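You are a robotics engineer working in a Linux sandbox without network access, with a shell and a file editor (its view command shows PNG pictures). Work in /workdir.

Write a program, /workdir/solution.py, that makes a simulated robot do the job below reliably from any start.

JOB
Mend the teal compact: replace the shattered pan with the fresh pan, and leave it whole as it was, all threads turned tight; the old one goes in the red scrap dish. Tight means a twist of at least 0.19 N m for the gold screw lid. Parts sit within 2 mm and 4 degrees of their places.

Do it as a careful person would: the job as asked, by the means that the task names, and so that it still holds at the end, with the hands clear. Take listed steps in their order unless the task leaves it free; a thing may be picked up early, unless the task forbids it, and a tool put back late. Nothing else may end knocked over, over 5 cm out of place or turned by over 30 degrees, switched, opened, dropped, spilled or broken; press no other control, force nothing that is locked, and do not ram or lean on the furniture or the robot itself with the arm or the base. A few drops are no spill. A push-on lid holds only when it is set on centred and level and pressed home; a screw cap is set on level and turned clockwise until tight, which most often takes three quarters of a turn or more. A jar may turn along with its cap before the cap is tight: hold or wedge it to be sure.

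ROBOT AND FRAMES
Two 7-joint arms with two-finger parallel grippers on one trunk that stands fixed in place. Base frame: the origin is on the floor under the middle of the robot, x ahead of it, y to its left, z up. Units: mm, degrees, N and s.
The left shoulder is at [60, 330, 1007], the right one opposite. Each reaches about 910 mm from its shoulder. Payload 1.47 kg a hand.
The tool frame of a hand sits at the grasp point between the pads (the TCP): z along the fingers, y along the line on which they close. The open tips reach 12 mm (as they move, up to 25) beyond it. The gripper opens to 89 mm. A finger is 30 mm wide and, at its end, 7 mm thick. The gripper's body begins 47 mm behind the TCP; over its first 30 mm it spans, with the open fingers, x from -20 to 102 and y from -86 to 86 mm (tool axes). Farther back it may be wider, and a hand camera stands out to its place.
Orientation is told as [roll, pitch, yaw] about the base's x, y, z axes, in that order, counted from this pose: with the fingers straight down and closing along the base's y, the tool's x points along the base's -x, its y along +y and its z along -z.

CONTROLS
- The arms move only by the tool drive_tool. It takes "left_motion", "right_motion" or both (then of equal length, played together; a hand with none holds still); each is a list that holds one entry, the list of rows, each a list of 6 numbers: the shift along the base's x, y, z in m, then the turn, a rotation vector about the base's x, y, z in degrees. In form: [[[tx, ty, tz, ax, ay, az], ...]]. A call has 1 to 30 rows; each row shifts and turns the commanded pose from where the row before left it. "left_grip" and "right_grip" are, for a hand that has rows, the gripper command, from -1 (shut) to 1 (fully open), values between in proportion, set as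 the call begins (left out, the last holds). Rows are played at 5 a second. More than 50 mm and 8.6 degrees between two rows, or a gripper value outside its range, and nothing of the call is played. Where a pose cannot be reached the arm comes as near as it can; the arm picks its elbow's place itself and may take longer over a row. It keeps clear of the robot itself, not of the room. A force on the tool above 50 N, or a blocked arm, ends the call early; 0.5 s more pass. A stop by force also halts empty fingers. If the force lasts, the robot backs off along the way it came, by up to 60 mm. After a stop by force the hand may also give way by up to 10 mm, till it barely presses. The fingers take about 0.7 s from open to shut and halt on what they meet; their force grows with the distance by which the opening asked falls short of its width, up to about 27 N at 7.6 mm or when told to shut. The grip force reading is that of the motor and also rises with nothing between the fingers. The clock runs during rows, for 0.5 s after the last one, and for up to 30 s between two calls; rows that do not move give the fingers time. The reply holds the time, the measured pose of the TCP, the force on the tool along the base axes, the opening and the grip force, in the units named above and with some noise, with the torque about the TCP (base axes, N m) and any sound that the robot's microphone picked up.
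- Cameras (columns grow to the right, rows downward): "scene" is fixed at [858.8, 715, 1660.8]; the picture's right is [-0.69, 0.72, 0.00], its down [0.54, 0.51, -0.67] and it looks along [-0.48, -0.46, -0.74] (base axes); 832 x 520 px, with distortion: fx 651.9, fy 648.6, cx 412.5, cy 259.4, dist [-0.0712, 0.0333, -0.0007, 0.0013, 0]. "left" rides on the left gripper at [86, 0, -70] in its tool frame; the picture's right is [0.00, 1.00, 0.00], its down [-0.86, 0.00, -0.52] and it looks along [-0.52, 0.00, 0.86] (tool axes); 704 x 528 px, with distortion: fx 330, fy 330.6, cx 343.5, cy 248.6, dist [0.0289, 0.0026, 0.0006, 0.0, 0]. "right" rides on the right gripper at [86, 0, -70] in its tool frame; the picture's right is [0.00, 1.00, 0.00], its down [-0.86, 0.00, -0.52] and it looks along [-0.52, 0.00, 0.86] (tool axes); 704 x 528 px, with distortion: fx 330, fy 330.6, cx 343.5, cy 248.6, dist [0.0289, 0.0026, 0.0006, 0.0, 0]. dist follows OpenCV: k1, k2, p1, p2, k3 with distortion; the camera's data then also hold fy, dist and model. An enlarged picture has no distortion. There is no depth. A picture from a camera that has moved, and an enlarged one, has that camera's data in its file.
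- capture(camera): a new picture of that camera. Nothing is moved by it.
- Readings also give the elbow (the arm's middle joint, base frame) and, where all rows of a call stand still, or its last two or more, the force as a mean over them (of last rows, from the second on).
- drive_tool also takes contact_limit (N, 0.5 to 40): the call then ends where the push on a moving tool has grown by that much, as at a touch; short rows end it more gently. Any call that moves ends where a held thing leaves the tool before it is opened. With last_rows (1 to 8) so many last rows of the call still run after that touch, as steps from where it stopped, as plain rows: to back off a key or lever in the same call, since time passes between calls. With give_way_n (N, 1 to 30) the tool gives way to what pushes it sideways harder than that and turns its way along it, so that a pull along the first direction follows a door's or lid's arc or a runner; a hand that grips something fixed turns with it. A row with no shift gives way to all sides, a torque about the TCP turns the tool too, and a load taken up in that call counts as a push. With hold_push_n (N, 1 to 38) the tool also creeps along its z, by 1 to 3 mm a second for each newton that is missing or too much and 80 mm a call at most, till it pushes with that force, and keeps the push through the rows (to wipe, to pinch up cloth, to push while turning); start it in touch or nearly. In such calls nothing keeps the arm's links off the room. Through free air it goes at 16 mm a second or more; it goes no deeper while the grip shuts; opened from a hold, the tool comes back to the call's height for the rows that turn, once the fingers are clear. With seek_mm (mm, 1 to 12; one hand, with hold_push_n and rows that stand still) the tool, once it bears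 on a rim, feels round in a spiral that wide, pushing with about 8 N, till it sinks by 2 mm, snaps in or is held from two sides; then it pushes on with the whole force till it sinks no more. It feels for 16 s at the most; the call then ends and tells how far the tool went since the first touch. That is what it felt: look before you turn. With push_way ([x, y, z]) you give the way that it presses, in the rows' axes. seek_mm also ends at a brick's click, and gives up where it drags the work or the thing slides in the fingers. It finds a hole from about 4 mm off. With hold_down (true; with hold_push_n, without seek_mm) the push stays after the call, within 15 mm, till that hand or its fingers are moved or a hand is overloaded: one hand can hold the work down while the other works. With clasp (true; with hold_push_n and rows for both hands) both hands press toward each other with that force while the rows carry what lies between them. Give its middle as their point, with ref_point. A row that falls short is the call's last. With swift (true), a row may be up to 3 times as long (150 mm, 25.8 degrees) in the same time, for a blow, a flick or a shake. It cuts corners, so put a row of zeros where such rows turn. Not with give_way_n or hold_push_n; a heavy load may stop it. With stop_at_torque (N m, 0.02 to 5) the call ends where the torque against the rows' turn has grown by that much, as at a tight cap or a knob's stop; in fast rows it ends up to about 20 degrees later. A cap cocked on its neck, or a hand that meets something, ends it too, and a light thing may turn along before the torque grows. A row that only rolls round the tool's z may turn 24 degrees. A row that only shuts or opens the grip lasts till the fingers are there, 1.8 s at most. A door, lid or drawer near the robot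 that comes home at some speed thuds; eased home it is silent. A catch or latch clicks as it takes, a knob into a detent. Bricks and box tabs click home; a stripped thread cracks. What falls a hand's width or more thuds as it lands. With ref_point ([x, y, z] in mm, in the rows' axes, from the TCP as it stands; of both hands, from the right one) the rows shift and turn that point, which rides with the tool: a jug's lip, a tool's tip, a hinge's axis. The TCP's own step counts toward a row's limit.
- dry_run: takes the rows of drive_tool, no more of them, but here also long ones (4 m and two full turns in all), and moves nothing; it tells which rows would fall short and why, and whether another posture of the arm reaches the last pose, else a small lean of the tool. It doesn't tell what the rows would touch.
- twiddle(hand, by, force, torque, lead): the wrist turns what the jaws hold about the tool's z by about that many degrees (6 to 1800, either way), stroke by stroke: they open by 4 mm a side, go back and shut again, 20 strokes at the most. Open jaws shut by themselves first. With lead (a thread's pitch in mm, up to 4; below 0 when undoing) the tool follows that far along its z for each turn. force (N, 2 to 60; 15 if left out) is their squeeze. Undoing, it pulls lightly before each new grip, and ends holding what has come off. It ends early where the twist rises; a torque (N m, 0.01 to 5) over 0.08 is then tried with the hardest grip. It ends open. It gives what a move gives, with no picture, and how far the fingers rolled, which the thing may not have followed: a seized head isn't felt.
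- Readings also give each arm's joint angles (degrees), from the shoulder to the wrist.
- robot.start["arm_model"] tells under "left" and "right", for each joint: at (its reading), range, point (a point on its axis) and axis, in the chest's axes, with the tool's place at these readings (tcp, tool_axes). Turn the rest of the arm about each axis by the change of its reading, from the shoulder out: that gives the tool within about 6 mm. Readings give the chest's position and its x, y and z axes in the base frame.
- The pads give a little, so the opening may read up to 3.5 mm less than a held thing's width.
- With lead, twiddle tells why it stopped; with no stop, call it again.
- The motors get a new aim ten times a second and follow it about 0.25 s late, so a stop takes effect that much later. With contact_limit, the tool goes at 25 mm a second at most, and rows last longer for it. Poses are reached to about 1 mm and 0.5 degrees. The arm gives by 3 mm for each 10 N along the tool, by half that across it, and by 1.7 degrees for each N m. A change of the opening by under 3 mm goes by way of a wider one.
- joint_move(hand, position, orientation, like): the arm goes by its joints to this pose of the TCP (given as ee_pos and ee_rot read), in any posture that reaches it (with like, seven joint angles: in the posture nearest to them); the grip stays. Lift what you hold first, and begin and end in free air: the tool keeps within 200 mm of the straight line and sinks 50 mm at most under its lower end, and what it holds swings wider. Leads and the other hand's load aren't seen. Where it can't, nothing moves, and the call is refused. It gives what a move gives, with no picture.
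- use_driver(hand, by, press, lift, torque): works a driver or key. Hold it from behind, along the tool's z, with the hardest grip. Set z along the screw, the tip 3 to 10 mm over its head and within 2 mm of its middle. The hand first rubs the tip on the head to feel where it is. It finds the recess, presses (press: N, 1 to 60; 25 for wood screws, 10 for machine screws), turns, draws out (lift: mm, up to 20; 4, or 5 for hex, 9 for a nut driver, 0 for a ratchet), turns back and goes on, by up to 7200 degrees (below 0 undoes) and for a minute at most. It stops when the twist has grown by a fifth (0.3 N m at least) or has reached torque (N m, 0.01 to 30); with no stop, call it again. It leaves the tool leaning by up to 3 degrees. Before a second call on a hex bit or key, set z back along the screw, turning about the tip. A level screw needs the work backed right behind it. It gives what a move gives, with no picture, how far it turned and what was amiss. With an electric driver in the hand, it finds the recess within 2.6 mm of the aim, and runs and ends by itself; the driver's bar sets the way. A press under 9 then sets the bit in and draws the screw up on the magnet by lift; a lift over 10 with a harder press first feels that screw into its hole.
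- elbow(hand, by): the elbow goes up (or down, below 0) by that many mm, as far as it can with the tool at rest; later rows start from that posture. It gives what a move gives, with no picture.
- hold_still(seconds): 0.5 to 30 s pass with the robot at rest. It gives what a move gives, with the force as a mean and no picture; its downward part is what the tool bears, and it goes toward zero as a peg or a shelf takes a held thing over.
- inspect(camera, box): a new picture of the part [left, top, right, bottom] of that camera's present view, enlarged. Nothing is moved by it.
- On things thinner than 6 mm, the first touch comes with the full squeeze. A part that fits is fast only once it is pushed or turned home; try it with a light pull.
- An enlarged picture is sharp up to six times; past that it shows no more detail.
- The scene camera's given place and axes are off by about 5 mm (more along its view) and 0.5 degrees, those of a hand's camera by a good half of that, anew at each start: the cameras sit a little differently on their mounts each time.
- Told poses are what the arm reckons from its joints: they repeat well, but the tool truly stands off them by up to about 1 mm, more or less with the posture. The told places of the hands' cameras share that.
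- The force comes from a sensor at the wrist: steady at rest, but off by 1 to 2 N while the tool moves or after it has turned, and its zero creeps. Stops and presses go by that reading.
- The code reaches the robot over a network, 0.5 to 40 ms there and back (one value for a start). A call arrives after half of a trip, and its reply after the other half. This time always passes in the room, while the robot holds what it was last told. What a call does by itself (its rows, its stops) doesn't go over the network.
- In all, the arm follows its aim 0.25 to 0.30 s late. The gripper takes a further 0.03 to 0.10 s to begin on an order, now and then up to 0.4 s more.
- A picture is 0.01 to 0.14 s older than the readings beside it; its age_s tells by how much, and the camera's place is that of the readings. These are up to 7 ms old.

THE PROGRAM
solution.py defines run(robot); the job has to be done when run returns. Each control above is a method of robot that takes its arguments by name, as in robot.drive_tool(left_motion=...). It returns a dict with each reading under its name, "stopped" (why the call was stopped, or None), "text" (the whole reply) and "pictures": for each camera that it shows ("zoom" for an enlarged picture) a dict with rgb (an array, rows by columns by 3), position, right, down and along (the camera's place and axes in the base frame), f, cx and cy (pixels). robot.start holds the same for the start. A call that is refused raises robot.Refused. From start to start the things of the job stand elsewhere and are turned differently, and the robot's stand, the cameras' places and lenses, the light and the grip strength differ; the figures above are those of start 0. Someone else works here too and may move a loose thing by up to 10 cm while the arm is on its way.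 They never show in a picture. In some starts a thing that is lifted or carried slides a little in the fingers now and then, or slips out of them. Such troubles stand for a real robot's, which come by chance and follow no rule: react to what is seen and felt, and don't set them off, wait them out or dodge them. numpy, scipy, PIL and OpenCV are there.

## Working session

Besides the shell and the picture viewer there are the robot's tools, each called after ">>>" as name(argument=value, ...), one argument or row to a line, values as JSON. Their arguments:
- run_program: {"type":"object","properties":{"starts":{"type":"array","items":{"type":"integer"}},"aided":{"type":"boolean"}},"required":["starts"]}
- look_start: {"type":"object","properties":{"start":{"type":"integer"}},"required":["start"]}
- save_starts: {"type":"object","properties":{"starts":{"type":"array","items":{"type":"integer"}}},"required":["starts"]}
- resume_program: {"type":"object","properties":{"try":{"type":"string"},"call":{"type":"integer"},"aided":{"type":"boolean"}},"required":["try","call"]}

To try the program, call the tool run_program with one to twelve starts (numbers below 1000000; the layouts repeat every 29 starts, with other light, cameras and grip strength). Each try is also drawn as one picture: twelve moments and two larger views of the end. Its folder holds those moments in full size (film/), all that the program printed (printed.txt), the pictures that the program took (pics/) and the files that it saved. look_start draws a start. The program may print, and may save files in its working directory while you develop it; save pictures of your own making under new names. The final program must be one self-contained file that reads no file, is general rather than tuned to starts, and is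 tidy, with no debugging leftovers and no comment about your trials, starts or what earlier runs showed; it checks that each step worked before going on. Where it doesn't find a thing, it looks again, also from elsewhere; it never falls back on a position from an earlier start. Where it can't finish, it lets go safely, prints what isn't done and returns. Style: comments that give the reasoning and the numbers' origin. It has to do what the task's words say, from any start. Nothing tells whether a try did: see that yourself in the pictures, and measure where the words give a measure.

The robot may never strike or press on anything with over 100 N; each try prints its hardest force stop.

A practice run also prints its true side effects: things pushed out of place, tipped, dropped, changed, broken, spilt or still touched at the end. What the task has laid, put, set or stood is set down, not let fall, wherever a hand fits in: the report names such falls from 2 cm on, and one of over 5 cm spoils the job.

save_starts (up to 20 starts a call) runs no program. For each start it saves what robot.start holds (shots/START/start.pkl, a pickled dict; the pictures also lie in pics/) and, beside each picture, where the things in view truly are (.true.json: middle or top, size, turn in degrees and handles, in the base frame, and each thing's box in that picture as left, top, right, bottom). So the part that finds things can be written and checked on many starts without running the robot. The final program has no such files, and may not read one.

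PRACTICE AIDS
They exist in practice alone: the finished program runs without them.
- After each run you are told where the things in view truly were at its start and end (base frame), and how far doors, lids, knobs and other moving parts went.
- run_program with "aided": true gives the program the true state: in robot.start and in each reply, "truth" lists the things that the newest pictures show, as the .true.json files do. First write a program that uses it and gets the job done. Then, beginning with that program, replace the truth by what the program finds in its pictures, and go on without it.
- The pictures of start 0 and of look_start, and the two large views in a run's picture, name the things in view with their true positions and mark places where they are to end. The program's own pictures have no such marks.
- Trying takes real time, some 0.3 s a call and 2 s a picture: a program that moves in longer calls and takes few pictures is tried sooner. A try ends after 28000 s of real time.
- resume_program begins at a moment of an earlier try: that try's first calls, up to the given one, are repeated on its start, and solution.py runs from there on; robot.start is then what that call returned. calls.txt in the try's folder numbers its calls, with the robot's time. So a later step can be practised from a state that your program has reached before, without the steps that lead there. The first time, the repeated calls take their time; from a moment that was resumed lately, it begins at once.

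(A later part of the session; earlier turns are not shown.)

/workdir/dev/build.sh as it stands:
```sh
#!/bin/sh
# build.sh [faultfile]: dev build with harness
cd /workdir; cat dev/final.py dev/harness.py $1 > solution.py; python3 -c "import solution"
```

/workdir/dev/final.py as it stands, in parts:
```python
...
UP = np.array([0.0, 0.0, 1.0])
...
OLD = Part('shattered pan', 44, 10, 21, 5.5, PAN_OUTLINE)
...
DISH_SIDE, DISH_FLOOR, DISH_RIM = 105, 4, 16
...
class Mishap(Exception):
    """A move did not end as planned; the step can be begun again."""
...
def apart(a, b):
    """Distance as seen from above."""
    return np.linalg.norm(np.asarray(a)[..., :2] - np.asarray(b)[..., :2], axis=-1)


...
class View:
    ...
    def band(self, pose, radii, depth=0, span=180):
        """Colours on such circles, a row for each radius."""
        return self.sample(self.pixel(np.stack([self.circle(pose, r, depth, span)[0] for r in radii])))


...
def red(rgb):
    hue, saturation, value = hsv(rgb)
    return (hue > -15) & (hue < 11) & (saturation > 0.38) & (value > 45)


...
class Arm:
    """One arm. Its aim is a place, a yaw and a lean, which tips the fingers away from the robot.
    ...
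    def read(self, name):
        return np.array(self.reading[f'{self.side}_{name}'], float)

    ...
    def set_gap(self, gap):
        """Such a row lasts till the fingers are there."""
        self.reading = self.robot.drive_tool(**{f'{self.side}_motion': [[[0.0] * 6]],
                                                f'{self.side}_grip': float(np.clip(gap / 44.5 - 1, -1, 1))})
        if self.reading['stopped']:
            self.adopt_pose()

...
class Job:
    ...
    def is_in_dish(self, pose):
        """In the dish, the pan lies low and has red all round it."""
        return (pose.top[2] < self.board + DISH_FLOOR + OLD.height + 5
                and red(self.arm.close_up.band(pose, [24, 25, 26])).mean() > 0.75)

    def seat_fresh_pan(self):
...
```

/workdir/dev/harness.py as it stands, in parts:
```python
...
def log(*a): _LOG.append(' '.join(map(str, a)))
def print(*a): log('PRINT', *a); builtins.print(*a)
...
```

View /workdir/runs/016_start0/film.png

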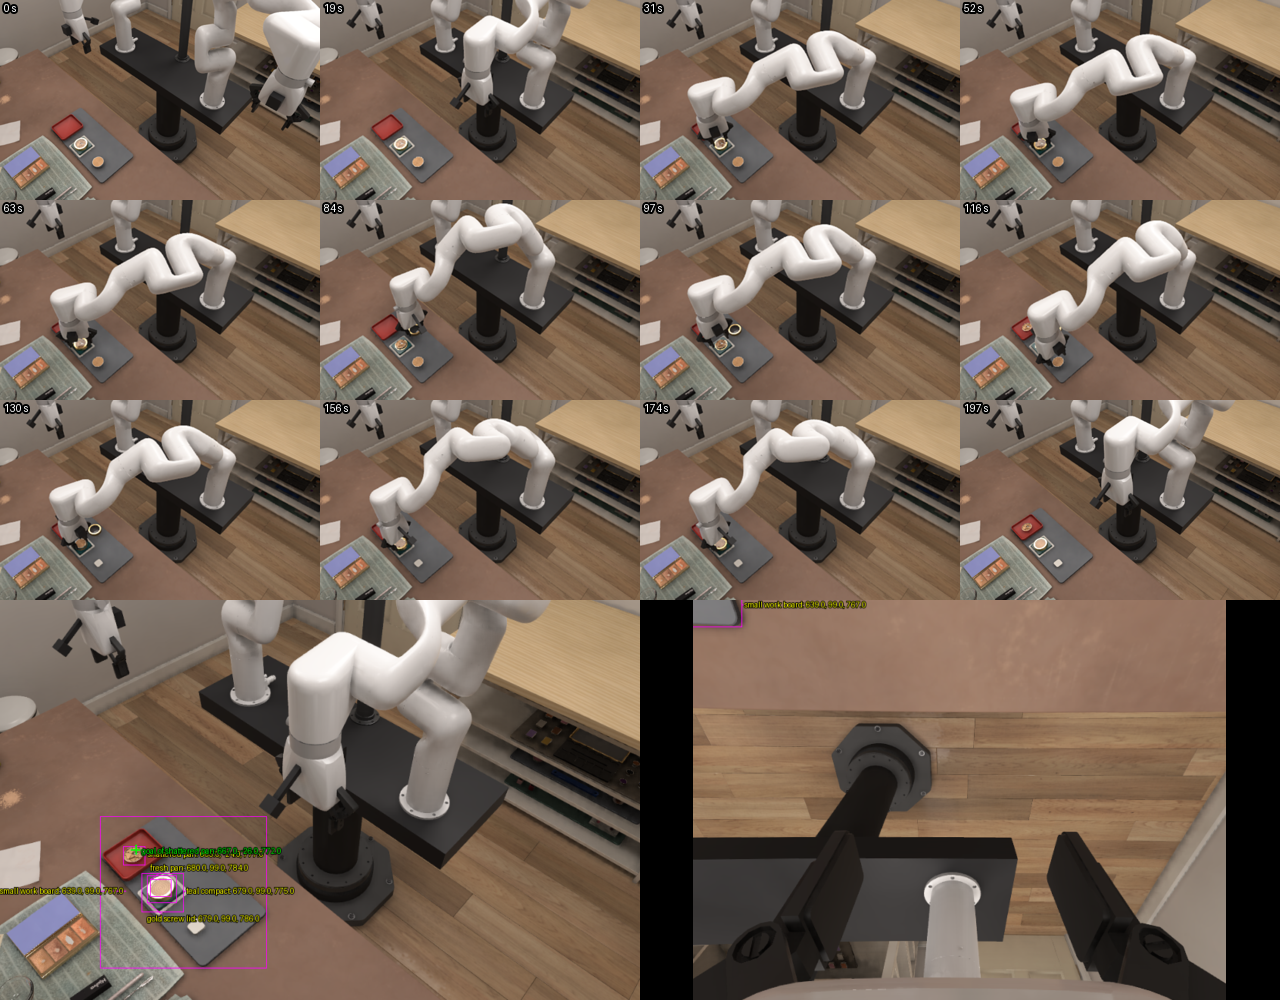

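```bash
cd /workdir; sed -n '93,104p' runs/016_start0/log.txt | cut -c1-200; sed -n '128,132p' runs/016_start0/calls.txt | cut -c1-300; echo; grep -n "old_pan\|PRINT\|shattered pan \[" runs/016_start2/log.txt | cut -c1-240
```

```text
115 l pick_up/close_in/feel_down 143.2 [589.7, 73.0, 793.0] [-0.1, 0.2, -175.8] F [-0.1, 0.0, 0.3] T 0.0 gap 70.8  
116 l close_in/grip/set_gap 145.1 [589.5, 73.0, 793.0] [-0.1, 0.2, -175.8] F [0.0, 0.0, 0.2] T 0.0 gap 56.8  
117 l pick_up/lift/rise 146.7 [589.8, 73.0, 818.6] [0.0, 0.2, -175.8] F [-0.1, 0.1, 0.0] T -0.01 gap 56.8 ['screw [590.0, 73.0, 801.0] y-16.0 t0'] 
118 l sight_compact/stop_short_of/carry 147.7 [618.3, 94.0, 818.5] [-0.1, 0.2, -175.8] F [-0.2, -0.2, 0.0] T -0.01 gap 56.8 ['screw [618.0, 94.0, 801.0] y-16.0 t0'] 
119 capture ['screw [618.0, 94.0, 800.0] y-16.0 t0']
120 inspect ['screw [618.0, 94.0, 801.0] y-16.0 t0']
  LOOK l fresh pan [679.4  97.4 789.8] tilt 1.2 err [ 0.4 -1.6  0.8] q [0.83] mount [1.6 2.3 1.5]
121 l close_compact/set_down/carry 151.2 [678.7, 98.0, 819.1] [0.1, 0.1, -80.5] F [0.3, 0.5, -3.4] T -0.01 gap 56.1 ['screw [679.0, 99.0, 799.0] y89.0 t0'] 
122 capture ['screw [678.0, 99.0, 799.0] y89.0 t0']
  LOOK l gold lid [678.9  96.9 805.9] tilt 0.7 err [ 0.9 -2.1 -0.1] q [0.86] mount [1.6 2.3 1.5]
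124 l close_compact/set_down/settle 152.6 [678.4, 99.8, 818.5] [0.1, 0.1, -80.7] F [0.4, 0.4, -3.6] T -0.01 gap 56.1 ['screw [678.0, 100.0, 798.0] y89.0 t0'] 
125 l close_compact/set_down/settle 153.4 [679.5, 98.9, 819.0] [0.1, 0.1, -80.7] F [0.4, 0.3, -3.5] T -0.01 gap 56.1 ['screw [679.0, 99.0, 799.0] y89.0 t0'] 
128 157.3 s drive_tool
129 165.4 s drive_tool
130 166.8 s drive_tool
131 167.6 s drive_tool
132 170.3 s drive_tool

56:  LOOK r shattered pan [628.1 -50.3 789.4] tilt 0.3 err [ 0.1 -0.3  0.4] q [0.79] mount [ 3.   2.7 -5.6]
61:73 r scrap_old_pan/stop_short_of/carry 95.4 [606.0, -114.6, 822.6] [0.1, 0.2, 101.3] F [-0.1, 0.3, 0.1] T 0.0 gap 43.2 ['shatt [606.0, -114.0, 799.0] y-88.0 t0'] 
62:75 r scrap_old_pan/set_down/carry 96.6 [618.5, -173.1, 822.5] [0.1, 0.3, 101.3] F [-0.3, 0.6, -0.5] T 0.0 gap 43.2 ['shatt [618.0, -173.0, 799.0] y-88.0 t0'] 
63:  LOOK r shattered pan [ 618.4 -173.2  803.8] tilt 0.6 err [ 0.4 -0.2 -0.2] q [0.74] mount [ 3.   2.7 -5.6]
64:78 r scrap_old_pan/set_down/settle 97.9 [617.1, -174.0, 822.2] [0.1, 0.3, 101.3] F [-0.3, 0.3, -0.4] T 0.0 gap 43.2 ['shatt [617.0, -174.0, 798.0] y-88.0 t0'] 
65:79 r scrap_old_pan/set_down/feel_down 99.6 [618.2, -174.1, 805.5] [0.1, 0.3, 101.3] F [-0.1, -0.3, -0.1] T 0.0 gap 43.2 ['shatt [618.0, -174.0, 782.0] y-88.0 t0'] 
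66:80 r scrap_old_pan/set_down/feel_down 101.6 [618.2, -174.2, 800.8] [0.1, 0.3, 101.3] F [0.3, 0.0, 0.1] T 0.0 gap 43.2 ['shatt [618.0, -174.0, 777.0] y-88.0 t0'] stopped in row 7 (right hand): the force on the tool changed by as much as w
68:82 r scrap_old_pan/let_go/rise 103.9 [617.6, -174.2, 826.3] [-0.2, -0.1, 101.3] F [-0.2, -0.1, -0.1] T -0.01 gap 57.6  
70:  LOOK r shattered pan [ 618.  -173.6  782.5] tilt 0.4 err [-0.   0.4  0.5] q [0.82] mount [ 3.   2.7 -5.6]
73:  LOOK r shattered pan [ 596.4 -195.3  782.1] tilt 0.4 err [ 0.4 -0.3  0.1] q [0.84] mount [ 3.   2.7 -5.6]
75:  LOOK r shattered pan [ 596.9 -194.5  782.8] tilt 0.3 err [0.9 0.5 0.8] q [0.82] mount [ 3.   2.7 -5.6]
81:PRINT While trying to put the shattered pan in the red dish: a finger met something beside the shattered pan.
84:  LOOK r shattered pan [ 596.8 -194.6  782.9] tilt 0.3 err [0.8 0.4 0.9] q [0.82] mount [ 3.   2.7 -5.6]
153:  LOOK r shattered pan [ 596.3 -194.2  782.6] tilt 0.6 err [-0.7  0.8  0.6] q [0.9] mount [ 3.   2.7 -5.6]
```

```bash
cd /workdir; for s in 0 1 9; do echo start $s; grep -B1 "LOOK" runs/016_start$s/log.txt | python3 -c "
import sys,re
yaw=None
for l in sys.stdin:
    m=re.match(r'\d+ [lr] \S+ \S+ \[.*?\] \[(.*?)\]',l)
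    if m: yaw=m.group(1).split(',')[2]
    if 'LOOK' in l and 'None' not in l: print(yaw, re.sub(r' +',' ',l.strip()[5:].split('mount')[0]))
"; done
```

```text
start 0
 179.9 r gold lid [678.5 99.1 788.1] tilt 0.2 err [ 0.5 -0.9 -4.9] q [0.9] 
 -110.5 l gold lid [675.5 97.2 794.6] tilt 0.3 err [-2.5 -2.8 1.6] q [0.84] 
 159.4 l gold lid [677.9 101. 794.6] tilt 0.3 err [-0.1 1. 1.6] q [0.84] 
 69.3 l gold lid [680.8 98.9 794.6] tilt 0.5 err [ 2.8 -1.1 1.6] q [0.78] 
 -179.8 l fresh pan [678.9 214.2 786.2] tilt 0.9 err [ 0.9 -0.8 1.2] q [0.92, 0.92] 
 49.5 l gold lid [678.3 98.1 793.1] tilt 0.4 err [ 0.3 -1.9 0.1] q [0.76] 
 -96.0 l gold lid [590.6 71.4 809.4] tilt 0.4 err [ 0.6 -1.6 0.4] q [0.84] 
 -96.0 l gold lid [590. 72.6 781.8] tilt 0.3 err [ 0. -1.4 -0.2] q [0.86] 
 84.2 l shattered pan [678.2 97.1 790. ] tilt 0.5 err [ 0.2 -1.9 1. ] q [0.78] 
 84.5 l shattered pan [666.5 -23.6 802.7] tilt 0.9 err [-0.5 -1.6 -0.3] q [0.71] 
 84.4 l shattered pan [668.4 -25.2 782.8] tilt 0.5 err [ 0.4 -2.2 0.8] q [0.85] 
 94.2 l fresh pan [678.5 212.5 785.7] tilt 0.6 err [ 0.5 -2.5 0.7] q [0.88] 
 94.2 l empty compact [678.2 97.7 781.8] tilt 0.8 err [ 0.2 -2.3 -0.2] q [0.79] 
 94.2 l fresh pan [677.1 98.7 804.3] tilt 0.9 err [ 0.1 -1.3 0.3] q [0.73] 
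 94.2 l fresh pan [678.7 97.3 789.8] tilt 0.6 err [-0.3 -1.7 0.8] q [0.83] 
 -175.6 l gold lid [589.9 72.8 782.3] tilt 0.4 err [-0.1 -1.2 0.3] q [0.87] 
 -175.6 l fresh pan [679.4 97.4 789.8] tilt 1.2 err [ 0.4 -1.6 0.8] q [0.83] 
 -175.6 l gold lid [678.9 96.9 805.9] tilt 0.7 err [ 0.9 -2.1 -0.1] q [0.86] 
 135.2 l gold lid [679.4 97.2 793.1] tilt 0.4 err [ 0.4 -1.8 0.1] q [0.83] 
 -179.9 l shattered pan [669.6 -25. 783.2] tilt 0.6 err [ 0.6 -1. 1.2] q [0.94] 
start 1
 -180.0 r gold lid [676.4 -48.5 786. ] tilt 0.1 err [-1.6 1.5 -7. ] q [0.9] 
 -65.2 r gold lid [678.3 -51.7 787.3] tilt 0.2 err [ 0.3 -1.7 -5.7] q [0.85] 
 -155.2 r gold lid [675.7 -50.3 787. ] tilt 0.2 err [-2.3 -0.3 -6. ] q [0.88] 
 114.8 r gold lid [677.1 -47.5 786.9] tilt 0.2 err [-0.9 2.5 -6.1] q [0.89] 
 179.8 r fresh pan [677.1 66. 784.9] tilt 0.5 err [-0.9 1. -0.1] q [0.93, 0.94] 
 94.2 r gold lid [677.8 -49.7 792.5] tilt 0.2 err [-0.2 0.3 -0.5] q [0.82] 
 -45.5 r gold lid [594.3 -13.5 809.3] tilt 0.3 err [-0.7 0.5 0.3] q [0.87] 
 -45.4 r gold lid [592.8 -13.2 781.6] tilt 0.3 err [-0.2 0.8 -0.4] q [0.88] 
 99.3 r shattered pan [677.9 -49.7 789.7] tilt 0.2 err [-0.1 0.3 0.7] q [0.85] 
 99.4 r shattered pan [ 665.8 -174.6 802.8] tilt 0.7 err [-0.2 0.4 -0.2] q [0.8] 
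 99.4 r shattered pan [ 666. -175.6 781.9] tilt 0.3 err [-0. 0.4 -0.1] q [0.88] 
 -121.9 l empty compact [680.9 -50.3 782.7] tilt 0.1 err [ 2.9 -0.3 0.7] q [0.94] 
 148.3 l empty compact [678.8 -50.8 782.8] tilt 0.2 err [ 0.8 -0.8 0.8] q [0.89] 
 58.5 l empty compact [678. -48.8 782.8] tilt 0.1 err [0. 1.2 0.8] q [0.8] 
 152.3 l fresh pan [679.6 65. 785.6] tilt 0.3 err [1.6 0. 0.6] q [0.87] 
 152.3 l empty compact [679.2 -50.9 782.2] tilt 0.3 err [ 1.2 -0.9 0.2] q [0.82] 
 152.3 l fresh pan [679.7 -49.2 803.9] tilt 1.1 err [ 0.7 0.8 -0.1] q [0.78] 
 148.3 l fresh pan [680.3 -49.7 789.6] tilt 0.1 err [1.3 0.3 0.6] q [0.8] 
 150.8 r gold lid [593.2 -13. 782. ] tilt 0.1 err [ 0.2 1. -0. ] q [0.89] 
 150.8 r fresh pan [678.7 -49.3 789.3] tilt 0.7 err [-0.3 0.7 0.3] q [0.85] 
 -35.9 r gold lid [676.3 -49.7 808.3] tilt 0.4 err [-0.7 0.3 0.3] q [0.84] 
 -178.4 r gold lid [678. -49.3 792.9] tilt 0.1 err [ 0. 0.7 -0.1] q [0.89] 
 -179.4 r shattered pan [ 665.7 -175. 782.3] tilt 0.3 err [-0.3 1. 0.3] q [0.98] 
start 9
 -179.9 r gold lid [628. 49.7 791.7] tilt 0.2 err [-0. -0.3 -1.3] q [0.84] 
 -56.3 r gold lid [628.7 49.5 791.9] tilt 0.3 err [ 0.7 -0.5 -1.1] q [0.75] 
 -146.2 r gold lid [628.7 48.6 791.7] tilt 0.3 err [ 0.7 -1.4 -1.3] q [0.82] 
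 124.0 r gold lid [627.9 48.6 792. ] tilt 0.2 err [-0.1 -1.4 -1. ] q [0.81] 
 179.9 r fresh pan [628. 164.6 784.7] tilt 0.7 err [ 0. -0.4 -0.3] q [0.89, 0.9] 
 103.5 r gold lid [628.2 49.3 792.1] tilt 0.3 err [ 0.2 -0.7 -0.9] q [0.82] 
 103.5 r gold lid [543.3 80.8 807.9] tilt 0.3 err [ 1.3 -0.2 -1.1] q [0.82] 
 -36.4 r gold lid [543. 80.7 781. ] tilt 0.4 err [ 1. -0.3 -1. ] q [0.82] 
 108.8 r shattered pan [628.8 48.6 788.8] tilt 0.1 err [ 0.8 -0.4 -0.2] q [0.82] 
 108.8 r shattered pan [617. -74.9 802.5] tilt 0.8 err [ 0. 0.1 -0.5] q [0.72] 
 108.8 r shattered pan [618.9 -75.1 781.5] tilt 0.3 err [ 0.9 -1.1 -0.5] q [0.8] 
 -116.1 l empty compact [624.1 43.7 778.5] tilt 0.6 err [-3.9 -6.3 -3.5] q [0.94] 
 153.7 l empty compact [622.1 51.3 778.4] tilt 0.5 err [-5.9 1.3 -3.6] q [0.9] 
 63.7 l empty compact [630.2 53.2 778.5] tilt 0.3 err [ 2.2 3.2 -3.5] q [0.84] 
 88.7 l fresh pan [626.9 162.7 785.1] tilt 0.6 err [-1.1 -2.3 0.1] q [0.87] 
 88.7 l empty compact [627. 47.6 781.2] tilt 0.7 err [-1. -2.4 -0.8] q [0.81] 
 88.7 l fresh pan [626.2 48.7 802.8] tilt 2.3 err [-0.8 -1.3 -1.2] q [0.69, 0.68] 
 88.6 l fresh pan [626.9 47.4 789.1] tilt 0.6 err [-1.1 -2.6 0.1] q [0.84] 
 152.8 l gold lid [541.7 79.5 781.4] tilt 0.5 err [-0.3 -1.5 -0.6] q [0.82] 
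 152.7 l fresh pan [628.3 48.1 788.8] tilt 1.2 err [ 0.3 -1.9 -0.2] q [0.82] 
 -86.3 l gold lid [627.9 48. 807. ] tilt 0.6 err [-1.1 0. 0. ] q [0.85] 
 130.9 l gold lid [627.8 47.5 792.4] tilt 0.5 err [-1.2 -1.5 -0.6] q [0.83] 
 -179.7 l shattered pan [617.3 -76. 782.4] tilt 0.6 err [-1.7 -1. 0.4] q [0.93] 
```

```bash
cd /workdir; python3 - <<'E'
s=open('dev/final.py').read()
def rep(a,b):
    global s
    assert s.count(a)==1,a
    s=s.replace(a,b)
rep('''        """In the dish, the pan lies low and has red all round it."""
        return (pose.top[2] < self.board + DISH_FLOOR + OLD.height + 5
                and red(self.arm.close_up.band(pose, [24, 25, 26])).mean() > 0.75)
''','''        """In the dish, the pan lies low and has red all round it: behind its top and before its foot."""
        top, foot = (red(self.arm.close_up.band(pose, [23, 24, 25], depth)) for depth in (0, OLD.height))
        return pose.top[2] < self.board + DISH_FLOOR + OLD.height + 4 and (top | foot).mean() > 0.8
''')
open('dev/final.py','w').write(s)
E
cat > dev/f_drop.py <<'E'
import random
def inject(p, key):
    rnd = random.Random(key + SEED); left = [3]
    _move = Arm.move
    def move(self, place, *a, **k):
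        if self.held and traceback.extract_stack()[-2].name == 'carry' and left[0] and apart(place, self.aim) > 20 and rnd.random() < 0.45:
            left[0] -= 1; f = rnd.uniform(0.05, 1); part = self.held
            _move(self, self.aim + f * (np.array(place) - self.aim))
            self.held = None; self.set_gap(part.width + 9)
            _move(self, self.aim + 25 * UP); self.set_gap(0)
            log('FAULT drop', part.name, round(f, 2))
            raise Mishap(f'the {part.name} left the fingers')
        return _move(self, place, *a, **k)
    Arm.move = move
SEED = 0
E
dev/build.sh dev/f_drop.py
```

```text
(no output)
```

>>> run_program(
  starts=[3,4,5,6,7,8,12,13],
  aided=true,
)

```text
start 3: the program ran to its end; ended at 106 s after 76 calls; force stops 0; side effects: none; picture: runs/017_start3/film.png
truly, at the start (base frame, mm): fresh pan middle [628.0, 165.0, 780.0], turned -90.0 degrees; gold screw lid middle [628.0, 50.0, 786.0], turned -90.0 degrees; shattered pan middle [628.0, 50.0, 784.0], turned -90.0 degrees; scrap dish top [616.0, -75.0, 772.0], turned -90.0 degrees; small work board middle [588.0, 50.0, 767.0], turned -90.0 degrees; red scrap dish middle [616.0, -75.0, 776.0], turned -90.0 degrees; teal compact middle [628.0, 50.0, 775.0], turned -90.0 degrees
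truly, at the end (base frame, mm): fresh pan middle [624.0, 165.0, 780.0], turned -89.0 degrees; gold screw lid middle [627.0, 50.0, 788.0], turned -11.0 degrees; shattered pan middle [627.0, 50.0, 784.0], turned -88.0 degrees; scrap dish top [618.0, -75.0, 772.0], turned -89.0 degrees; red scrap dish middle [618.0, -75.0, 776.0], turned -89.0 degrees; small work board middle [587.0, 49.0, 767.0], turned -89.0 degrees; teal compact middle [627.0, 50.0, 775.0], turned -88.0 degrees
truly, parts that move: palette lid turns from 0 (shut) to 180 (open) degrees: 180 at the start, 180 to 180 on the way, 180 at the end
While trying to take off the gold lid: the gold lid left the fingers.
Stopped: the lid is locked. Not done: take off the gold lid; put the shattered pan in the red dish; set the fresh pan into the compact; screw the gold lid on tight.

start 4: the program ran to its end; ended at 310 s after 277 calls; force stops 0; side effects: none; picture: runs/017_start4/film.png
truly, at the start (base frame, mm): fresh pan middle [628.0, 115.0, 780.0], turned -90.0 degrees; gold screw lid middle [628.0, 0.0, 786.0], turned -90.0 degrees; shattered pan middle [628.0, 0.0, 784.0], turned -90.0 degrees; scrap dish top [616.0, -125.0, 772.0], turned -90.0 degrees; red scrap dish middle [616.0, -125.0, 776.0], turned -90.0 degrees; small work board middle [588.0, 0.0, 767.0], turned -90.0 degrees; teal compact middle [628.0, 0.0, 775.0], turned -90.0 degrees
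truly, at the end (base frame, mm): fresh pan middle [631.0, -1.0, 784.0], turned -81.0 degrees; gold screw lid middle [630.0, -1.0, 786.0], turned -140.0 degrees; shattered pan middle [620.0, -126.0, 777.0], turned -88.0 degrees; scrap dish top [617.0, -126.0, 772.0], turned -90.0 degrees; red scrap dish middle [617.0, -126.0, 776.0], turned -90.0 degrees; small work board middle [590.0, -1.0, 767.0], turned -90.0 degrees
truly, parts that move: palette lid turns from 0 (shut) to 180 (open) degrees: 180 at the start, 180 to 180 on the way, 180 at the end
While trying to take off the gold lid: the gold lid left the fingers.
While trying to put the shattered pan in the red dish: the shattered pan left the fingers.
While trying to set the fresh pan into the compact: the fresh pan left the fingers.
While trying to set the fresh pan into the compact: the fresh pan is askew in the fingers.
While trying to screw the gold lid on tight: the gold lid is askew in the fingers.

start 5: the program ran to its end; ended at 269 s after 219 calls; force stops 0; side effects: none; picture: runs/017_start5/film.png
truly, at the start (base frame, mm): fresh pan middle [678.0, 115.0, 780.0], turned -90.0 degrees; gold screw lid middle [678.0, 0.0, 786.0], turned -90.0 degrees; shattered pan middle [678.0, 0.0, 784.0], turned -90.0 degrees; scrap dish top [666.0, -125.0, 772.0], turned -90.0 degrees; small work board middle [638.0, 0.0, 767.0], turned -90.0 degrees; teal compact middle [678.0, 0.0, 775.0], turned -90.0 degrees; red scrap dish middle [666.0, -125.0, 776.0], turned -90.0 degrees
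truly, at the end (base frame, mm): fresh pan middle [679.0, 0.0, 784.0], turned -89.0 degrees; gold screw lid middle [679.0, 0.0, 786.0], turned 167.0 degrees; shattered pan middle [661.0, -101.0, 777.0], turned -86.0 degrees; scrap dish top [667.0, -125.0, 772.0], turned -90.0 degrees; red scrap dish middle [667.0, -125.0, 776.0], turned -90.0 degrees
truly, parts that move: palette lid turns from 0 (shut) to 180 (open) degrees: 180 at the start, 180 to 180 on the way, 180 at the end
While trying to take off the gold lid: the gold lid left the fingers.
While trying to take off the gold lid: the gold lid left the fingers.
While trying to put the shattered pan in the red dish: the shattered pan left the fingers.
While trying to screw the gold lid on tight: the gold lid is askew in the fingers.

start 6: the program ran to its end; ended at 303 s after 243 calls; force stops 0; side effects: none; picture: runs/017_start6/film.png
truly, at the start (base frame, mm): fresh pan middle [678.0, 215.0, 780.0], turned -90.0 degrees; gold screw lid middle [678.0, 100.0, 786.0], turned -90.0 degrees; shattered pan middle [678.0, 100.0, 784.0], turned -90.0 degrees; scrap dish top [666.0, -25.0, 772.0], turned -90.0 degrees; red scrap dish middle [666.0, -25.0, 776.0], turned -90.0 degrees; small work board middle [638.0, 100.0, 767.0], turned -90.0 degrees; teal compact middle [678.0, 100.0, 775.0], turned -90.0 degrees
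truly, at the end (base frame, mm): fresh pan middle [678.0, 103.0, 784.0], turned -93.0 degrees; gold screw lid middle [678.0, 103.0, 786.0], turned -167.0 degrees; shattered pan middle [661.0, -14.0, 777.0], turned -97.0 degrees; scrap dish top [667.0, -22.0, 772.0], turned -90.0 degrees; small work board middle [638.0, 103.0, 767.0], turned -90.0 degrees; teal compact middle [678.0, 103.0, 775.0], turned -91.0 degrees
truly, parts that move: palette lid turns from 0 (shut) to 180 (open) degrees: 180 at the start, 180 to 180 on the way, 180 at the end
While trying to put the shattered pan in the red dish: the shattered pan left the fingers.
While trying to screw the gold lid on tight: the gold lid left the fingers.
While trying to screw the gold lid on tight: the gold lid left the fingers.
While trying to screw the gold lid on tight: the gold lid is askew in the fingers.

start 7: the program ran to its end; ended at 198 s after 171 calls; force stops 0; side effects: none; picture: runs/017_start7/film.png
truly, at the start (base frame, mm): fresh pan middle [678.0, 65.0, 780.0], turned -90.0 degrees; gold screw lid middle [678.0, -50.0, 786.0], turned -90.0 degrees; shattered pan middle [678.0, -50.0, 784.0], turned -90.0 degrees; scrap dish top [666.0, -175.0, 772.0], turned -90.0 degrees; red scrap dish middle [666.0, -175.0, 776.0], turned -90.0 degrees; small work board middle [638.0, -50.0, 767.0], turned -90.0 degrees
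truly, at the end (base frame, mm): fresh pan middle [678.0, 65.0, 780.0], turned -90.0 degrees; gold screw lid middle [592.0, -87.0, 775.0], turned -12.0 degrees; shattered pan middle [668.0, -175.0, 777.0], turned -89.0 degrees; scrap dish top [666.0, -175.0, 772.0], turned -90.0 degrees; red scrap dish middle [666.0, -175.0, 776.0], turned -90.0 degrees; small work board middle [638.0, -50.0, 767.0], turned -90.0 degrees; teal compact middle [678.0, -50.0, 775.0], turned -89.0 degrees
truly, parts that move: palette lid turns from 0 (shut) to 180 (open) degrees: 180 at the start, 180 to 180 on the way, 180 at the end
While trying to take off the gold lid: the gold lid left the fingers.
Stopped: the compact gives no steady place. Not done: set the fresh pan into the compact; screw the gold lid on tight.

start 8: the program ran to its end; ended at 215 s after 183 calls; force stops 0; side effects: none; picture: runs/017_start8/film.png
truly, at the start (base frame, mm): fresh pan middle [628.0, 65.0, 780.0], turned -90.0 degrees; gold screw lid middle [628.0, -50.0, 786.0], turned -90.0 degrees; shattered pan middle [628.0, -50.0, 784.0], turned -90.0 degrees; scrap dish top [616.0, -175.0, 772.0], turned -90.0 degrees; red scrap dish middle [616.0, -175.0, 776.0], turned -90.0 degrees; small work board middle [588.0, -50.0, 767.0], turned -90.0 degrees; teal compact middle [628.0, -50.0, 775.0], turned -90.0 degrees
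truly, at the end (base frame, mm): fresh pan middle [628.0, -49.0, 784.0], turned -92.0 degrees; gold screw lid middle [628.0, -50.0, 786.0], turned 128.0 degrees; shattered pan middle [616.0, -175.0, 777.0], turned -89.0 degrees; scrap dish top [616.0, -175.0, 772.0], turned -90.0 degrees; red scrap dish middle [616.0, -175.0, 776.0], turned -90.0 degrees; small work board middle [588.0, -50.0, 767.0], turned -90.0 degrees; teal compact middle [628.0, -50.0, 775.0], turned -91.0 degrees
truly, parts that move: palette lid turns from 0 (shut) to 180 (open) degrees: 180 at the start, 180 to 180 on the way, 180 at the end
While trying to take off the gold lid: the gold lid left the fingers.
While trying to take off the gold lid: the gold lid left the fingers.
While trying to take off the gold lid: the gold lid left the fingers.

start 12: the program ran to its end; ended at 319 s after 271 calls; force stops 0; side effects: none; picture: runs/017_start12/film.png
truly, at the start (base frame, mm): fresh pan middle [678.0, 215.0, 780.0], turned -90.0 degrees; gold screw lid middle [678.0, 100.0, 786.0], turned -90.0 degrees; shattered pan middle [678.0, 100.0, 784.0], turned -90.0 degrees; scrap dish top [666.0, -25.0, 772.0], turned -90.0 degrees; red scrap dish middle [666.0, -25.0, 776.0], turned -90.0 degrees; small work board middle [638.0, 100.0, 767.0], turned -90.0 degrees; teal compact middle [678.0, 100.0, 775.0], turned -90.0 degrees
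truly, at the end (base frame, mm): fresh pan middle [678.0, 99.0, 784.0], turned -92.0 degrees; gold screw lid middle [678.0, 99.0, 786.0], turned 103.0 degrees; shattered pan middle [665.0, -27.0, 777.0], turned -81.0 degrees; scrap dish top [666.0, -25.0, 772.0], turned -90.0 degrees; small work board middle [638.0, 100.0, 767.0], turned -90.0 degrees; teal compact middle [678.0, 100.0, 775.0], turned -91.0 degrees
truly, parts that move: palette lid turns from 0 (shut) to 180 (open) degrees: 180 at the start, 180 to 180 on the way, 180 at the end
While trying to put the shattered pan in the red dish: the shattered pan left the fingers.
While trying to put the shattered pan in the red dish: the shattered pan left the fingers.
While trying to put the shattered pan in the red dish: the shattered pan did not come to rest at the expected height.
While trying to put the shattered pan in the red dish: the shattered pan left the fingers.

start 13: the program ran to its end; ended at 165 s after 142 calls; force stops 0; side effects: none; picture: runs/017_start13/film.png
truly, at the start (base frame, mm): fresh pan middle [678.0, 65.0, 780.0], turned -90.0 degrees; gold screw lid middle [678.0, -50.0, 786.0], turned -90.0 degrees; shattered pan middle [678.0, -50.0, 784.0], turned -90.0 degrees; scrap dish top [666.0, -175.0, 772.0], turned -90.0 degrees; red scrap dish middle [666.0, -175.0, 776.0], turned -90.0 degrees; small work board middle [638.0, -50.0, 767.0], turned -90.0 degrees; teal compact middle [678.0, -50.0, 775.0], turned -90.0 degrees
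truly, at the end (base frame, mm): fresh pan middle [678.0, 65.0, 780.0], turned -90.0 degrees; gold screw lid middle [597.0, -88.0, 775.0], turned -16.0 degrees; shattered pan middle [665.0, -157.0, 777.0], turned -89.0 degrees; scrap dish top [666.0, -175.0, 772.0], turned -90.0 degrees; red scrap dish middle [666.0, -175.0, 776.0], turned -90.0 degrees; small work board middle [638.0, -50.0, 767.0], turned -90.0 degrees; teal compact middle [678.0, -50.0, 775.0], turned -89.0 degrees
truly, parts that move: palette lid turns from 0 (shut) to 180 (open) degrees: 180 at the start, 180 to 180 on the way, 180 at the end
While trying to take off the gold lid: the gold lid left the fingers.
While trying to put the shattered pan in the red dish: the shattered pan left the fingers.
Stopped: the compact gives no steady place. Not done: set the fresh pan into the compact; screw the gold lid on tight.
```

```bash
cd /workdir; grep -n -A40 "FAULT" runs/017_start3/log.txt | cut -c1-250 | head -40; for s in 7 13; do echo; grep "LOOK l\|PRINT" runs/017_start$s/log.txt | grep -v "None err" | cut -c1-150; done
```

```text
46:FAULT drop gold lid 0.07
47-PRINT While trying to take off the gold lid: the gold lid left the fingers.
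48-56 r locate/hover 81.0 [625.6, 49.8, 824.3] [0.3, -0.2, -36.3] F [-2.1, 2.5, 0.6] T -0.02 gap 71.3  
49-  LOOK r gold lid [627.6  49.9 795.2] tilt 0.2 err [-0.4 -0.1  0.2] q [0.81] mount [ 1.5  1.3 -0.3]
50-59 r locate/hover/rise 82.6 [626.2, 49.6, 836.8] [0.2, -0.2, -36.3] F [-1.5, 2.2, 0.2] T -0.01 gap 71.3  
51-60 r locate/hover 83.3 [627.7, 50.3, 837.8] [0.3, -0.2, -36.3] F [-1.3, 2.1, 0.3] T -0.01 gap 71.3  
52-  LOOK r gold lid [627.4  49.9 794.8] tilt 0.1 err [-0.6 -0.1 -0.2] q [0.84] mount [ 1.5  1.3 -0.3]
53-63 r unscrew/locate/hover 90.4 [627.6, 50.4, 837.5] [0.4, -0.5, 104.0] F [0.2, -0.2, 0.1] T 0.0 gap 71.3  
54-  LOOK r gold lid [627.2  50.  794.8] tilt 0.1 err [-0.8 -0.  -0.2] q [0.91] mount [ 1.5  1.3 -0.3]
55-66 r unscrew/close_in/settle 92.0 [627.6, 50.4, 837.4] [0.4, -0.5, 104.2] F [0.0, -0.2, 0.0] T 0.0 gap 71.3  
56-67 r unscrew/close_in/settle 92.8 [627.1, 49.5, 837.2] [0.1, 0.3, 103.9] F [0.0, -0.2, 0.1] T 0.0 gap 71.3  
57-68 r unscrew/close_in/feel_down 95.5 [627.4, 49.2, 805.8] [0.1, 0.3, 103.8] F [-0.2, 0.2, 0.3] T 0.0 gap 71.3  
58-69 r close_in/grip/set_gap 97.2 [627.7, 49.3, 806.9] [0.0, 0.3, 103.8] F [-0.4, -0.6, 2.5] T 0.0 gap 56.9  
59-70 r take_lid/unscrew/rise 98.0 [627.7, 49.3, 806.8] [0.0, 0.3, 103.8] F [-0.8, -0.7, 3.9] T 0.0 gap 56.9  
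60-71 r take_lid/unscrew/turn 99.1 [627.3, 48.8, 805.6] [0.2, 0.3, 120.5] F [-1.5, -1.7, 0.9] T 0.0 gap 56.9 ['fresh [624.0, 165.0, 780.0] y-89.0 t0', 'screw [627.0, 50.0, 788.0] y-11.0 t0', 'shatt [626.0, 50.0, 784.0] y-88.0 t0', 'teal [627.0, 50.0,
61-PRINT Stopped: the lid is locked. Not done: take off the gold lid; put the shattered pan in the red dish; set the fresh pan into the compact; screw the gold lid on tight.
62-72 r stand_back/put_down_here/feel_down 100.1 [627.2, 48.8, 805.7] [0.1, 0.3, 120.4] F [0.2, 0.0, 0.2] T -0.01 gap 56.9 ['screw [626.0, 50.0, 788.0] y-11.0 t0'] stopped in row 2 (right hand): the force on the tool changed by as much as was asked; 
63-73 r let_go/release/set_gap 101.1 [628.2, 49.1, 805.7] [0.0, -0.2, 120.4] F [-0.2, -0.2, -0.2] T 0.0 gap 70.9 ['screw [627.0, 50.0, 788.0] y-11.0 t0', 'shatt [627.0, 50.0, 784.0] y-88.0 t0'] 
64-74 r put_down_here/let_go/rise 101.8 [627.6, 48.7, 828.3] [-0.1, -0.1, 120.5] F [-0.2, -0.3, -0.9] T 0.0 gap 70.9  
65-75 r stand_back/withdraw 102.8 [627.8, 49.1, 880.5] [-0.3, -0.1, 120.5] F [-0.4, -0.3, -1.0] T -0.01 gap 70.9  
66-76 r stand_back/withdraw 106.2 [462.0, -329.7, 1035.6] [-0.2, -0.4, -180.0] F [0.8, -0.3, -0.3] T -0.01 gap 70.9  

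PRINT While trying to take off the gold lid: the gold lid left the fingers.
  LOOK l gold lid [593.  -90.8 779.7] tilt 0.2 err [ 1.  -3.8 -2.3] q [0.54, 0.54, 0.9] mount [0. 0. 0.]
  LOOK l shattered pan [ 669.1 -178.2  780.9] tilt 0.7 err [ 1.1 -3.2 -1.1] q [0.93, 0.86] mount [0. 0. 0.]
  LOOK l fresh pan [679.1  61.8 783.5] tilt 0.4 err [ 1.1 -3.2 -1.5] q [0.93] mount [0. 0. 0.]
  LOOK l empty compact [679.1 -53.3 778.5] tilt 1.8 err [ 1.1 -3.3 -3.5] q [0.88] mount [0. 0. 0.]
  LOOK l gold lid [592.9 -91.1 779.9] tilt 0.2 err [ 0.9 -4.1 -2.1] q [0.54, 0.54, 0.89] mount [0. 0. 0.]
  LOOK l shattered pan [ 669.  -178.5  781.2] tilt 0.8 err [ 1.  -3.5 -0.8] q [0.93, 0.87] mount [0. 0. 0.]
  LOOK l fresh pan [678.9  61.6 783.7] tilt 0.4 err [ 0.9 -3.4 -1.3] q [0.93] mount [0. 0. 0.]
  LOOK l empty compact [678.9 -53.6 778.8] tilt 1.6 err [ 0.9 -3.6 -3.2] q [0.88] mount [0. 0. 0.]
  LOOK l gold lid [593.  -90.8 779.7] tilt 0.2 err [ 1.  -3.8 -2.3] q [0.53, 0.54, 0.9] mount [0. 0. 0.]
  LOOK l shattered pan [ 669.1 -178.2  781. ] tilt 0.7 err [ 1.1 -3.2 -1. ] q [0.92, 0.87] mount [0. 0. 0.]
  LOOK l fresh pan [679.1  61.7 783.6] tilt 0.4 err [ 1.1 -3.3 -1.4] q [0.93] mount [0. 0. 0.]
  LOOK l empty compact [679.  -53.4 778.6] tilt 1.7 err [ 1.  -3.4 -3.4] q [0.88] mount [0. 0. 0.]
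PRINT Stopped: the compact gives no steady place. Not done: set the fresh pan into the compact; screw the gold lid on tight.

PRINT While trying to take off the gold lid: the gold lid left the fingers.
PRINT While trying to put the shattered pan in the red dish: the shattered pan left the fingers.
  LOOK l gold lid [597.  -90.9 782.3] tilt 0.2 err [-0.  -2.9  0.3] q [0.5, 0.5, 0.91] mount [0. 0. 0.]
  LOOK l shattered pan [ 665.5 -160.   783.2] tilt 0.7 err [ 0.5 -3.   1.2] q [0.94, 0.91] mount [0. 0. 0.]
  LOOK l fresh pan [678.1  62.6 786.4] tilt 0.6 err [ 0.1 -2.4  1.4] q [0.94] mount [0. 0. 0.]
  LOOK l empty compact [678.1 -52.6 781.1] tilt 2.1 err [ 0.1 -2.6 -0.9] q [0.85] mount [0. 0. 0.]
  LOOK l gold lid [597.1 -90.7 782.3] tilt 0.2 err [ 0.1 -2.7  0.3] q [0.49, 0.5, 0.92] mount [0. 0. 0.]
  LOOK l shattered pan [ 665.7 -159.8  783.3] tilt 0.7 err [ 0.7 -2.8  1.3] q [0.94, 0.91] mount [0. 0. 0.]
  LOOK l fresh pan [678.3  62.8 786.4] tilt 0.5 err [ 0.3 -2.2  1.4] q [0.94] mount [0. 0. 0.]
  LOOK l empty compact [678.3 -52.5 781.2] tilt 1.6 err [ 0.3 -2.5 -0.8] q [0.86] mount [0. 0. 0.]
  LOOK l gold lid [597.1 -91.1 782.1] tilt 0.2 err [ 0.1 -3.1  0.1] q [0.5, 0.49, 0.92] mount [0. 0. 0.]
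  LOOK l shattered pan [ 665.6 -160.1  783.1] tilt 0.7 err [ 0.6 -3.1  1.1] q [0.94, 0.9] mount [0. 0. 0.]
  LOOK l fresh pan [678.3  62.4 786.2] tilt 0.5 err [ 0.3 -2.6  1.2] q [0.94] mount [0. 0. 0.]
  LOOK l empty compact [678.2 -52.8 781. ] tilt 1.7 err [ 0.2 -2.8 -1. ] q [0.85] mount [0. 0. 0.]
PRINT Stopped: the compact gives no steady place. Not done: set the fresh pan into the compact; screw the gold lid on tight.
```

```bash
cd /workdir; grep -h -B7 "askew in\|expected height" runs/017_start{4,5,6,12}/log.txt | cut -c1-230
```

```text
153 l pick_up/lift/rise 176.5 [635.5, 48.7, 821.9] [-0.1, 0.2, 94.2] F [-0.2, 0.1, -0.4] T 0.0 gap 44.0 ['fresh [635.0, 50.0, 798.0] y-86.0 t17'] 
154 l sight_compact/stop_short_of/carry 177.5 [624.4, 60.3, 821.1] [0.3, 0.0, 94.2] F [-0.1, -0.3, -0.3] T 0.0 gap 44.0 ['fresh [624.0, 61.0, 797.0] y-85.0 t16'] 
155 capture ['fresh [624.0, 61.0, 798.0] y-85.0 t16']
156 inspect ['fresh [624.0, 61.0, 797.0] y-85.0 t16']
  LOOK l empty compact [629.1  -0.  781.7] tilt 0.9 err [ 1.1 -0.  -0.3] q [0.8] mount [-1.1  0.6  3.6]
157 l seat_fresh_pan/set_down/carry 179.9 [629.2, -0.5, 822.6] [0.1, 0.3, 94.1] F [0.1, 0.1, -0.1] T 0.01 gap 44.0 ['fresh [629.0, 0.0, 799.0] y-86.0 t17'] 
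  LOOK l fresh pan [629.9   3.3 803. ] tilt 15.9 err [ 0.9  3.3 -1. ] q [0.42, 0.68] mount [-1.1  0.6  3.6]
PRINT While trying to set the fresh pan into the compact: the fresh pan is askew in the fingers.
--
204 l pick_up/lift/rise 226.9 [565.9, 46.8, 817.0] [-0.3, 0.3, 150.7] F [-0.2, -0.2, -0.1] T 0.0 gap 57.2 ['screw [564.0, 48.0, 800.0] y-9.0 t5'] 
205 l sight_compact/stop_short_of/carry 227.6 [578.6, 30.2, 817.2] [-0.3, 0.2, 150.8] F [0.3, 0.1, -0.1] T 0.0 gap 57.2 ['screw [577.0, 31.0, 801.0] y-9.0 t5'] 
207 inspect ['screw [576.0, 31.0, 800.0] y-9.0 t5']
  LOOK l fresh pan [630.5  -0.6 789.7] tilt 0.9 err [ 2.5 -0.6  0.7] q [0.84] mount [-1.1  0.6  3.6]
208 l close_compact/set_down/carry 231.8 [632.2, 0.2, 817.0] [-0.1, 0.2, -90.4] F [-0.3, -0.4, -0.1] T 0.02 gap 57.2 ['screw [632.0, -2.0, 800.0] y110.0 t5'] 
210 inspect ['screw [631.0, -2.0, 799.0] y110.0 t5']
  LOOK l gold lid [633.2  -1.1 806.5] tilt 5.3 err [2.2 0.9 0.5] q [0.84] mount [-1.1  0.6  3.6]
PRINT While trying to screw the gold lid on tight: the gold lid is askew in the fingers.
--
145 l close_in/grip/set_gap 179.5 [549.8, 15.4, 792.9] [0.2, -0.4, 176.9] F [-0.2, 0.2, 0.3] T -0.01 gap 56.9 ['screw [549.0, 15.0, 774.0] y-28.0 t14'] 
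146 l pick_up/lift/rise 181.1 [549.5, 14.8, 820.7] [0.2, -0.3, 176.9] F [-0.4, 0.1, -0.3] T -0.01 gap 56.9 ['screw [549.0, 14.0, 802.0] y-28.0 t14'] 
147 l sight_compact/stop_short_of/carry 182.2 [617.1, 4.0, 820.3] [0.2, -0.4, 176.9] F [0.4, -0.2, 0.0] T -0.01 gap 56.6 ['screw [617.0, 3.0, 801.0] y-31.0 t14'] 
  LOOK l fresh pan [678.5   1.6 789.8] tilt 1.4 err [0.5 1.6 0.8] q [0.89] mount [ 4.3  1.5 -5. ]
150 l close_compact/set_down/carry 185.6 [681.4, 2.6, 820.3] [0.0, -0.3, -88.0] F [0.0, 0.3, 0.1] T -0.02 gap 56.6 ['screw [682.0, 2.0, 801.0] y64.0 t14'] 
152 inspect ['screw [681.0, 2.0, 801.0] y64.0 t14']
  LOOK l gold lid [681.8   2.3 808.7] tilt 13.9 err [0.8 0.3 0.7] q [0.32, 0.84] mount [ 4.3  1.5 -5. ]
PRINT While trying to screw the gold lid on tight: the gold lid is askew in the fingers.
--
171 l pick_up/close_in/feel_down 211.8 [627.4, 106.5, 799.4] [0.0, -0.1, 173.6] F [-0.3, -0.3, 0.4] T 0.0 gap 70.7  
172 l close_in/grip/set_gap 213.5 [627.3, 106.5, 799.7] [0.0, -0.1, 173.6] F [-0.4, -0.4, 0.6] T 0.0 gap 55.9  
173 l pick_up/lift/rise 214.9 [627.1, 107.0, 819.7] [0.0, -0.1, 173.6] F [-0.2, -0.5, -0.3] T 0.0 gap 55.9 ['screw [627.0, 108.0, 802.0] y-16.0 t15'] 
174 l sight_compact/stop_short_of/carry 215.7 [617.2, 107.5, 819.0] [0.0, -0.1, 173.6] F [-0.3, -0.2, -0.4] T 0.0 gap 55.9 ['screw [617.0, 108.0, 801.0] y-16.0 t15'] 
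  LOOK l fresh pan [678.1 101.3 788.6] tilt 0.5 err [ 0.1  1.3 -0.4] q [0.84] mount [-1.9  3.3  0.2]
177 l close_compact/set_down/carry 219.6 [680.7, 98.8, 819.7] [0.1, 0.1, -80.4] F [-0.2, 0.2, -0.2] T -0.01 gap 55.9 ['screw [681.0, 99.0, 802.0] y90.0 t15'] 
  LOOK l gold lid [681.1  97.3 808. ] tilt 14.5 err [ 0.1 -1.7 -1. ] q [0.41, 0.83] mount [-1.9  3.3  0.2]
PRINT While trying to screw the gold lid on tight: the gold lid is askew in the fingers.
--
  LOOK l shattered pan None err None q [0.19, 0.49] mount [1.1 0.  0.8]
129 l scrap_old_pan/set_down/settle 163.8 [663.8, -26.2, 823.9] [0.0, 0.3, 94.2] F [-0.2, 0.0, 0.0] T -0.01 gap 43.7 ['shatt [663.0, -25.0, 800.0] y-80.0 t30'] 
130 l scrap_old_pan/set_down/settle 164.6 [664.8, -26.5, 824.1] [-0.2, -0.2, 94.2] F [0.0, 0.3, -0.1] T 0.01 gap 43.7 ['shatt [664.0, -25.0, 800.0] y-80.0 t29'] 
131 l scrap_old_pan/set_down/settle 165.3 [664.7, -26.2, 822.9] [0.4, 0.2, 94.3] F [-0.2, 0.0, -0.1] T 0.0 gap 43.7 ['shatt [664.0, -25.0, 798.0] y-79.0 t30'] 
132 l scrap_old_pan/set_down/settle 166.1 [664.3, -27.2, 823.9] [-0.2, -0.2, 94.2] F [0.2, 0.1, -0.4] T 0.0 gap 43.7 ['shatt [664.0, -25.0, 799.0] y-80.0 t29'] 
133 l scrap_old_pan/set_down/feel_down 167.8 [664.3, -27.1, 811.3] [0.0, 0.3, 94.2] F [0.0, 0.0, 0.6] T 0.0 gap 43.7 ['shatt [664.0, -25.0, 787.0] y-80.0 t30'] stopped in row 6 (left hand): the force on the tool changed by as much
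134 l scrap_old_pan/set_down/feel_down 169.1 [664.3, -27.5, 811.0] [-0.1, -0.2, 94.2] F [0.0, -0.4, 0.4] T -0.01 gap 43.7 ['shatt [664.0, -26.0, 787.0] y-80.0 t29'] stopped in row 4 (left hand): the force on the tool changed by as
PRINT While trying to put the shattered pan in the red dish: the shattered pan did not come to rest at the expected height.
```

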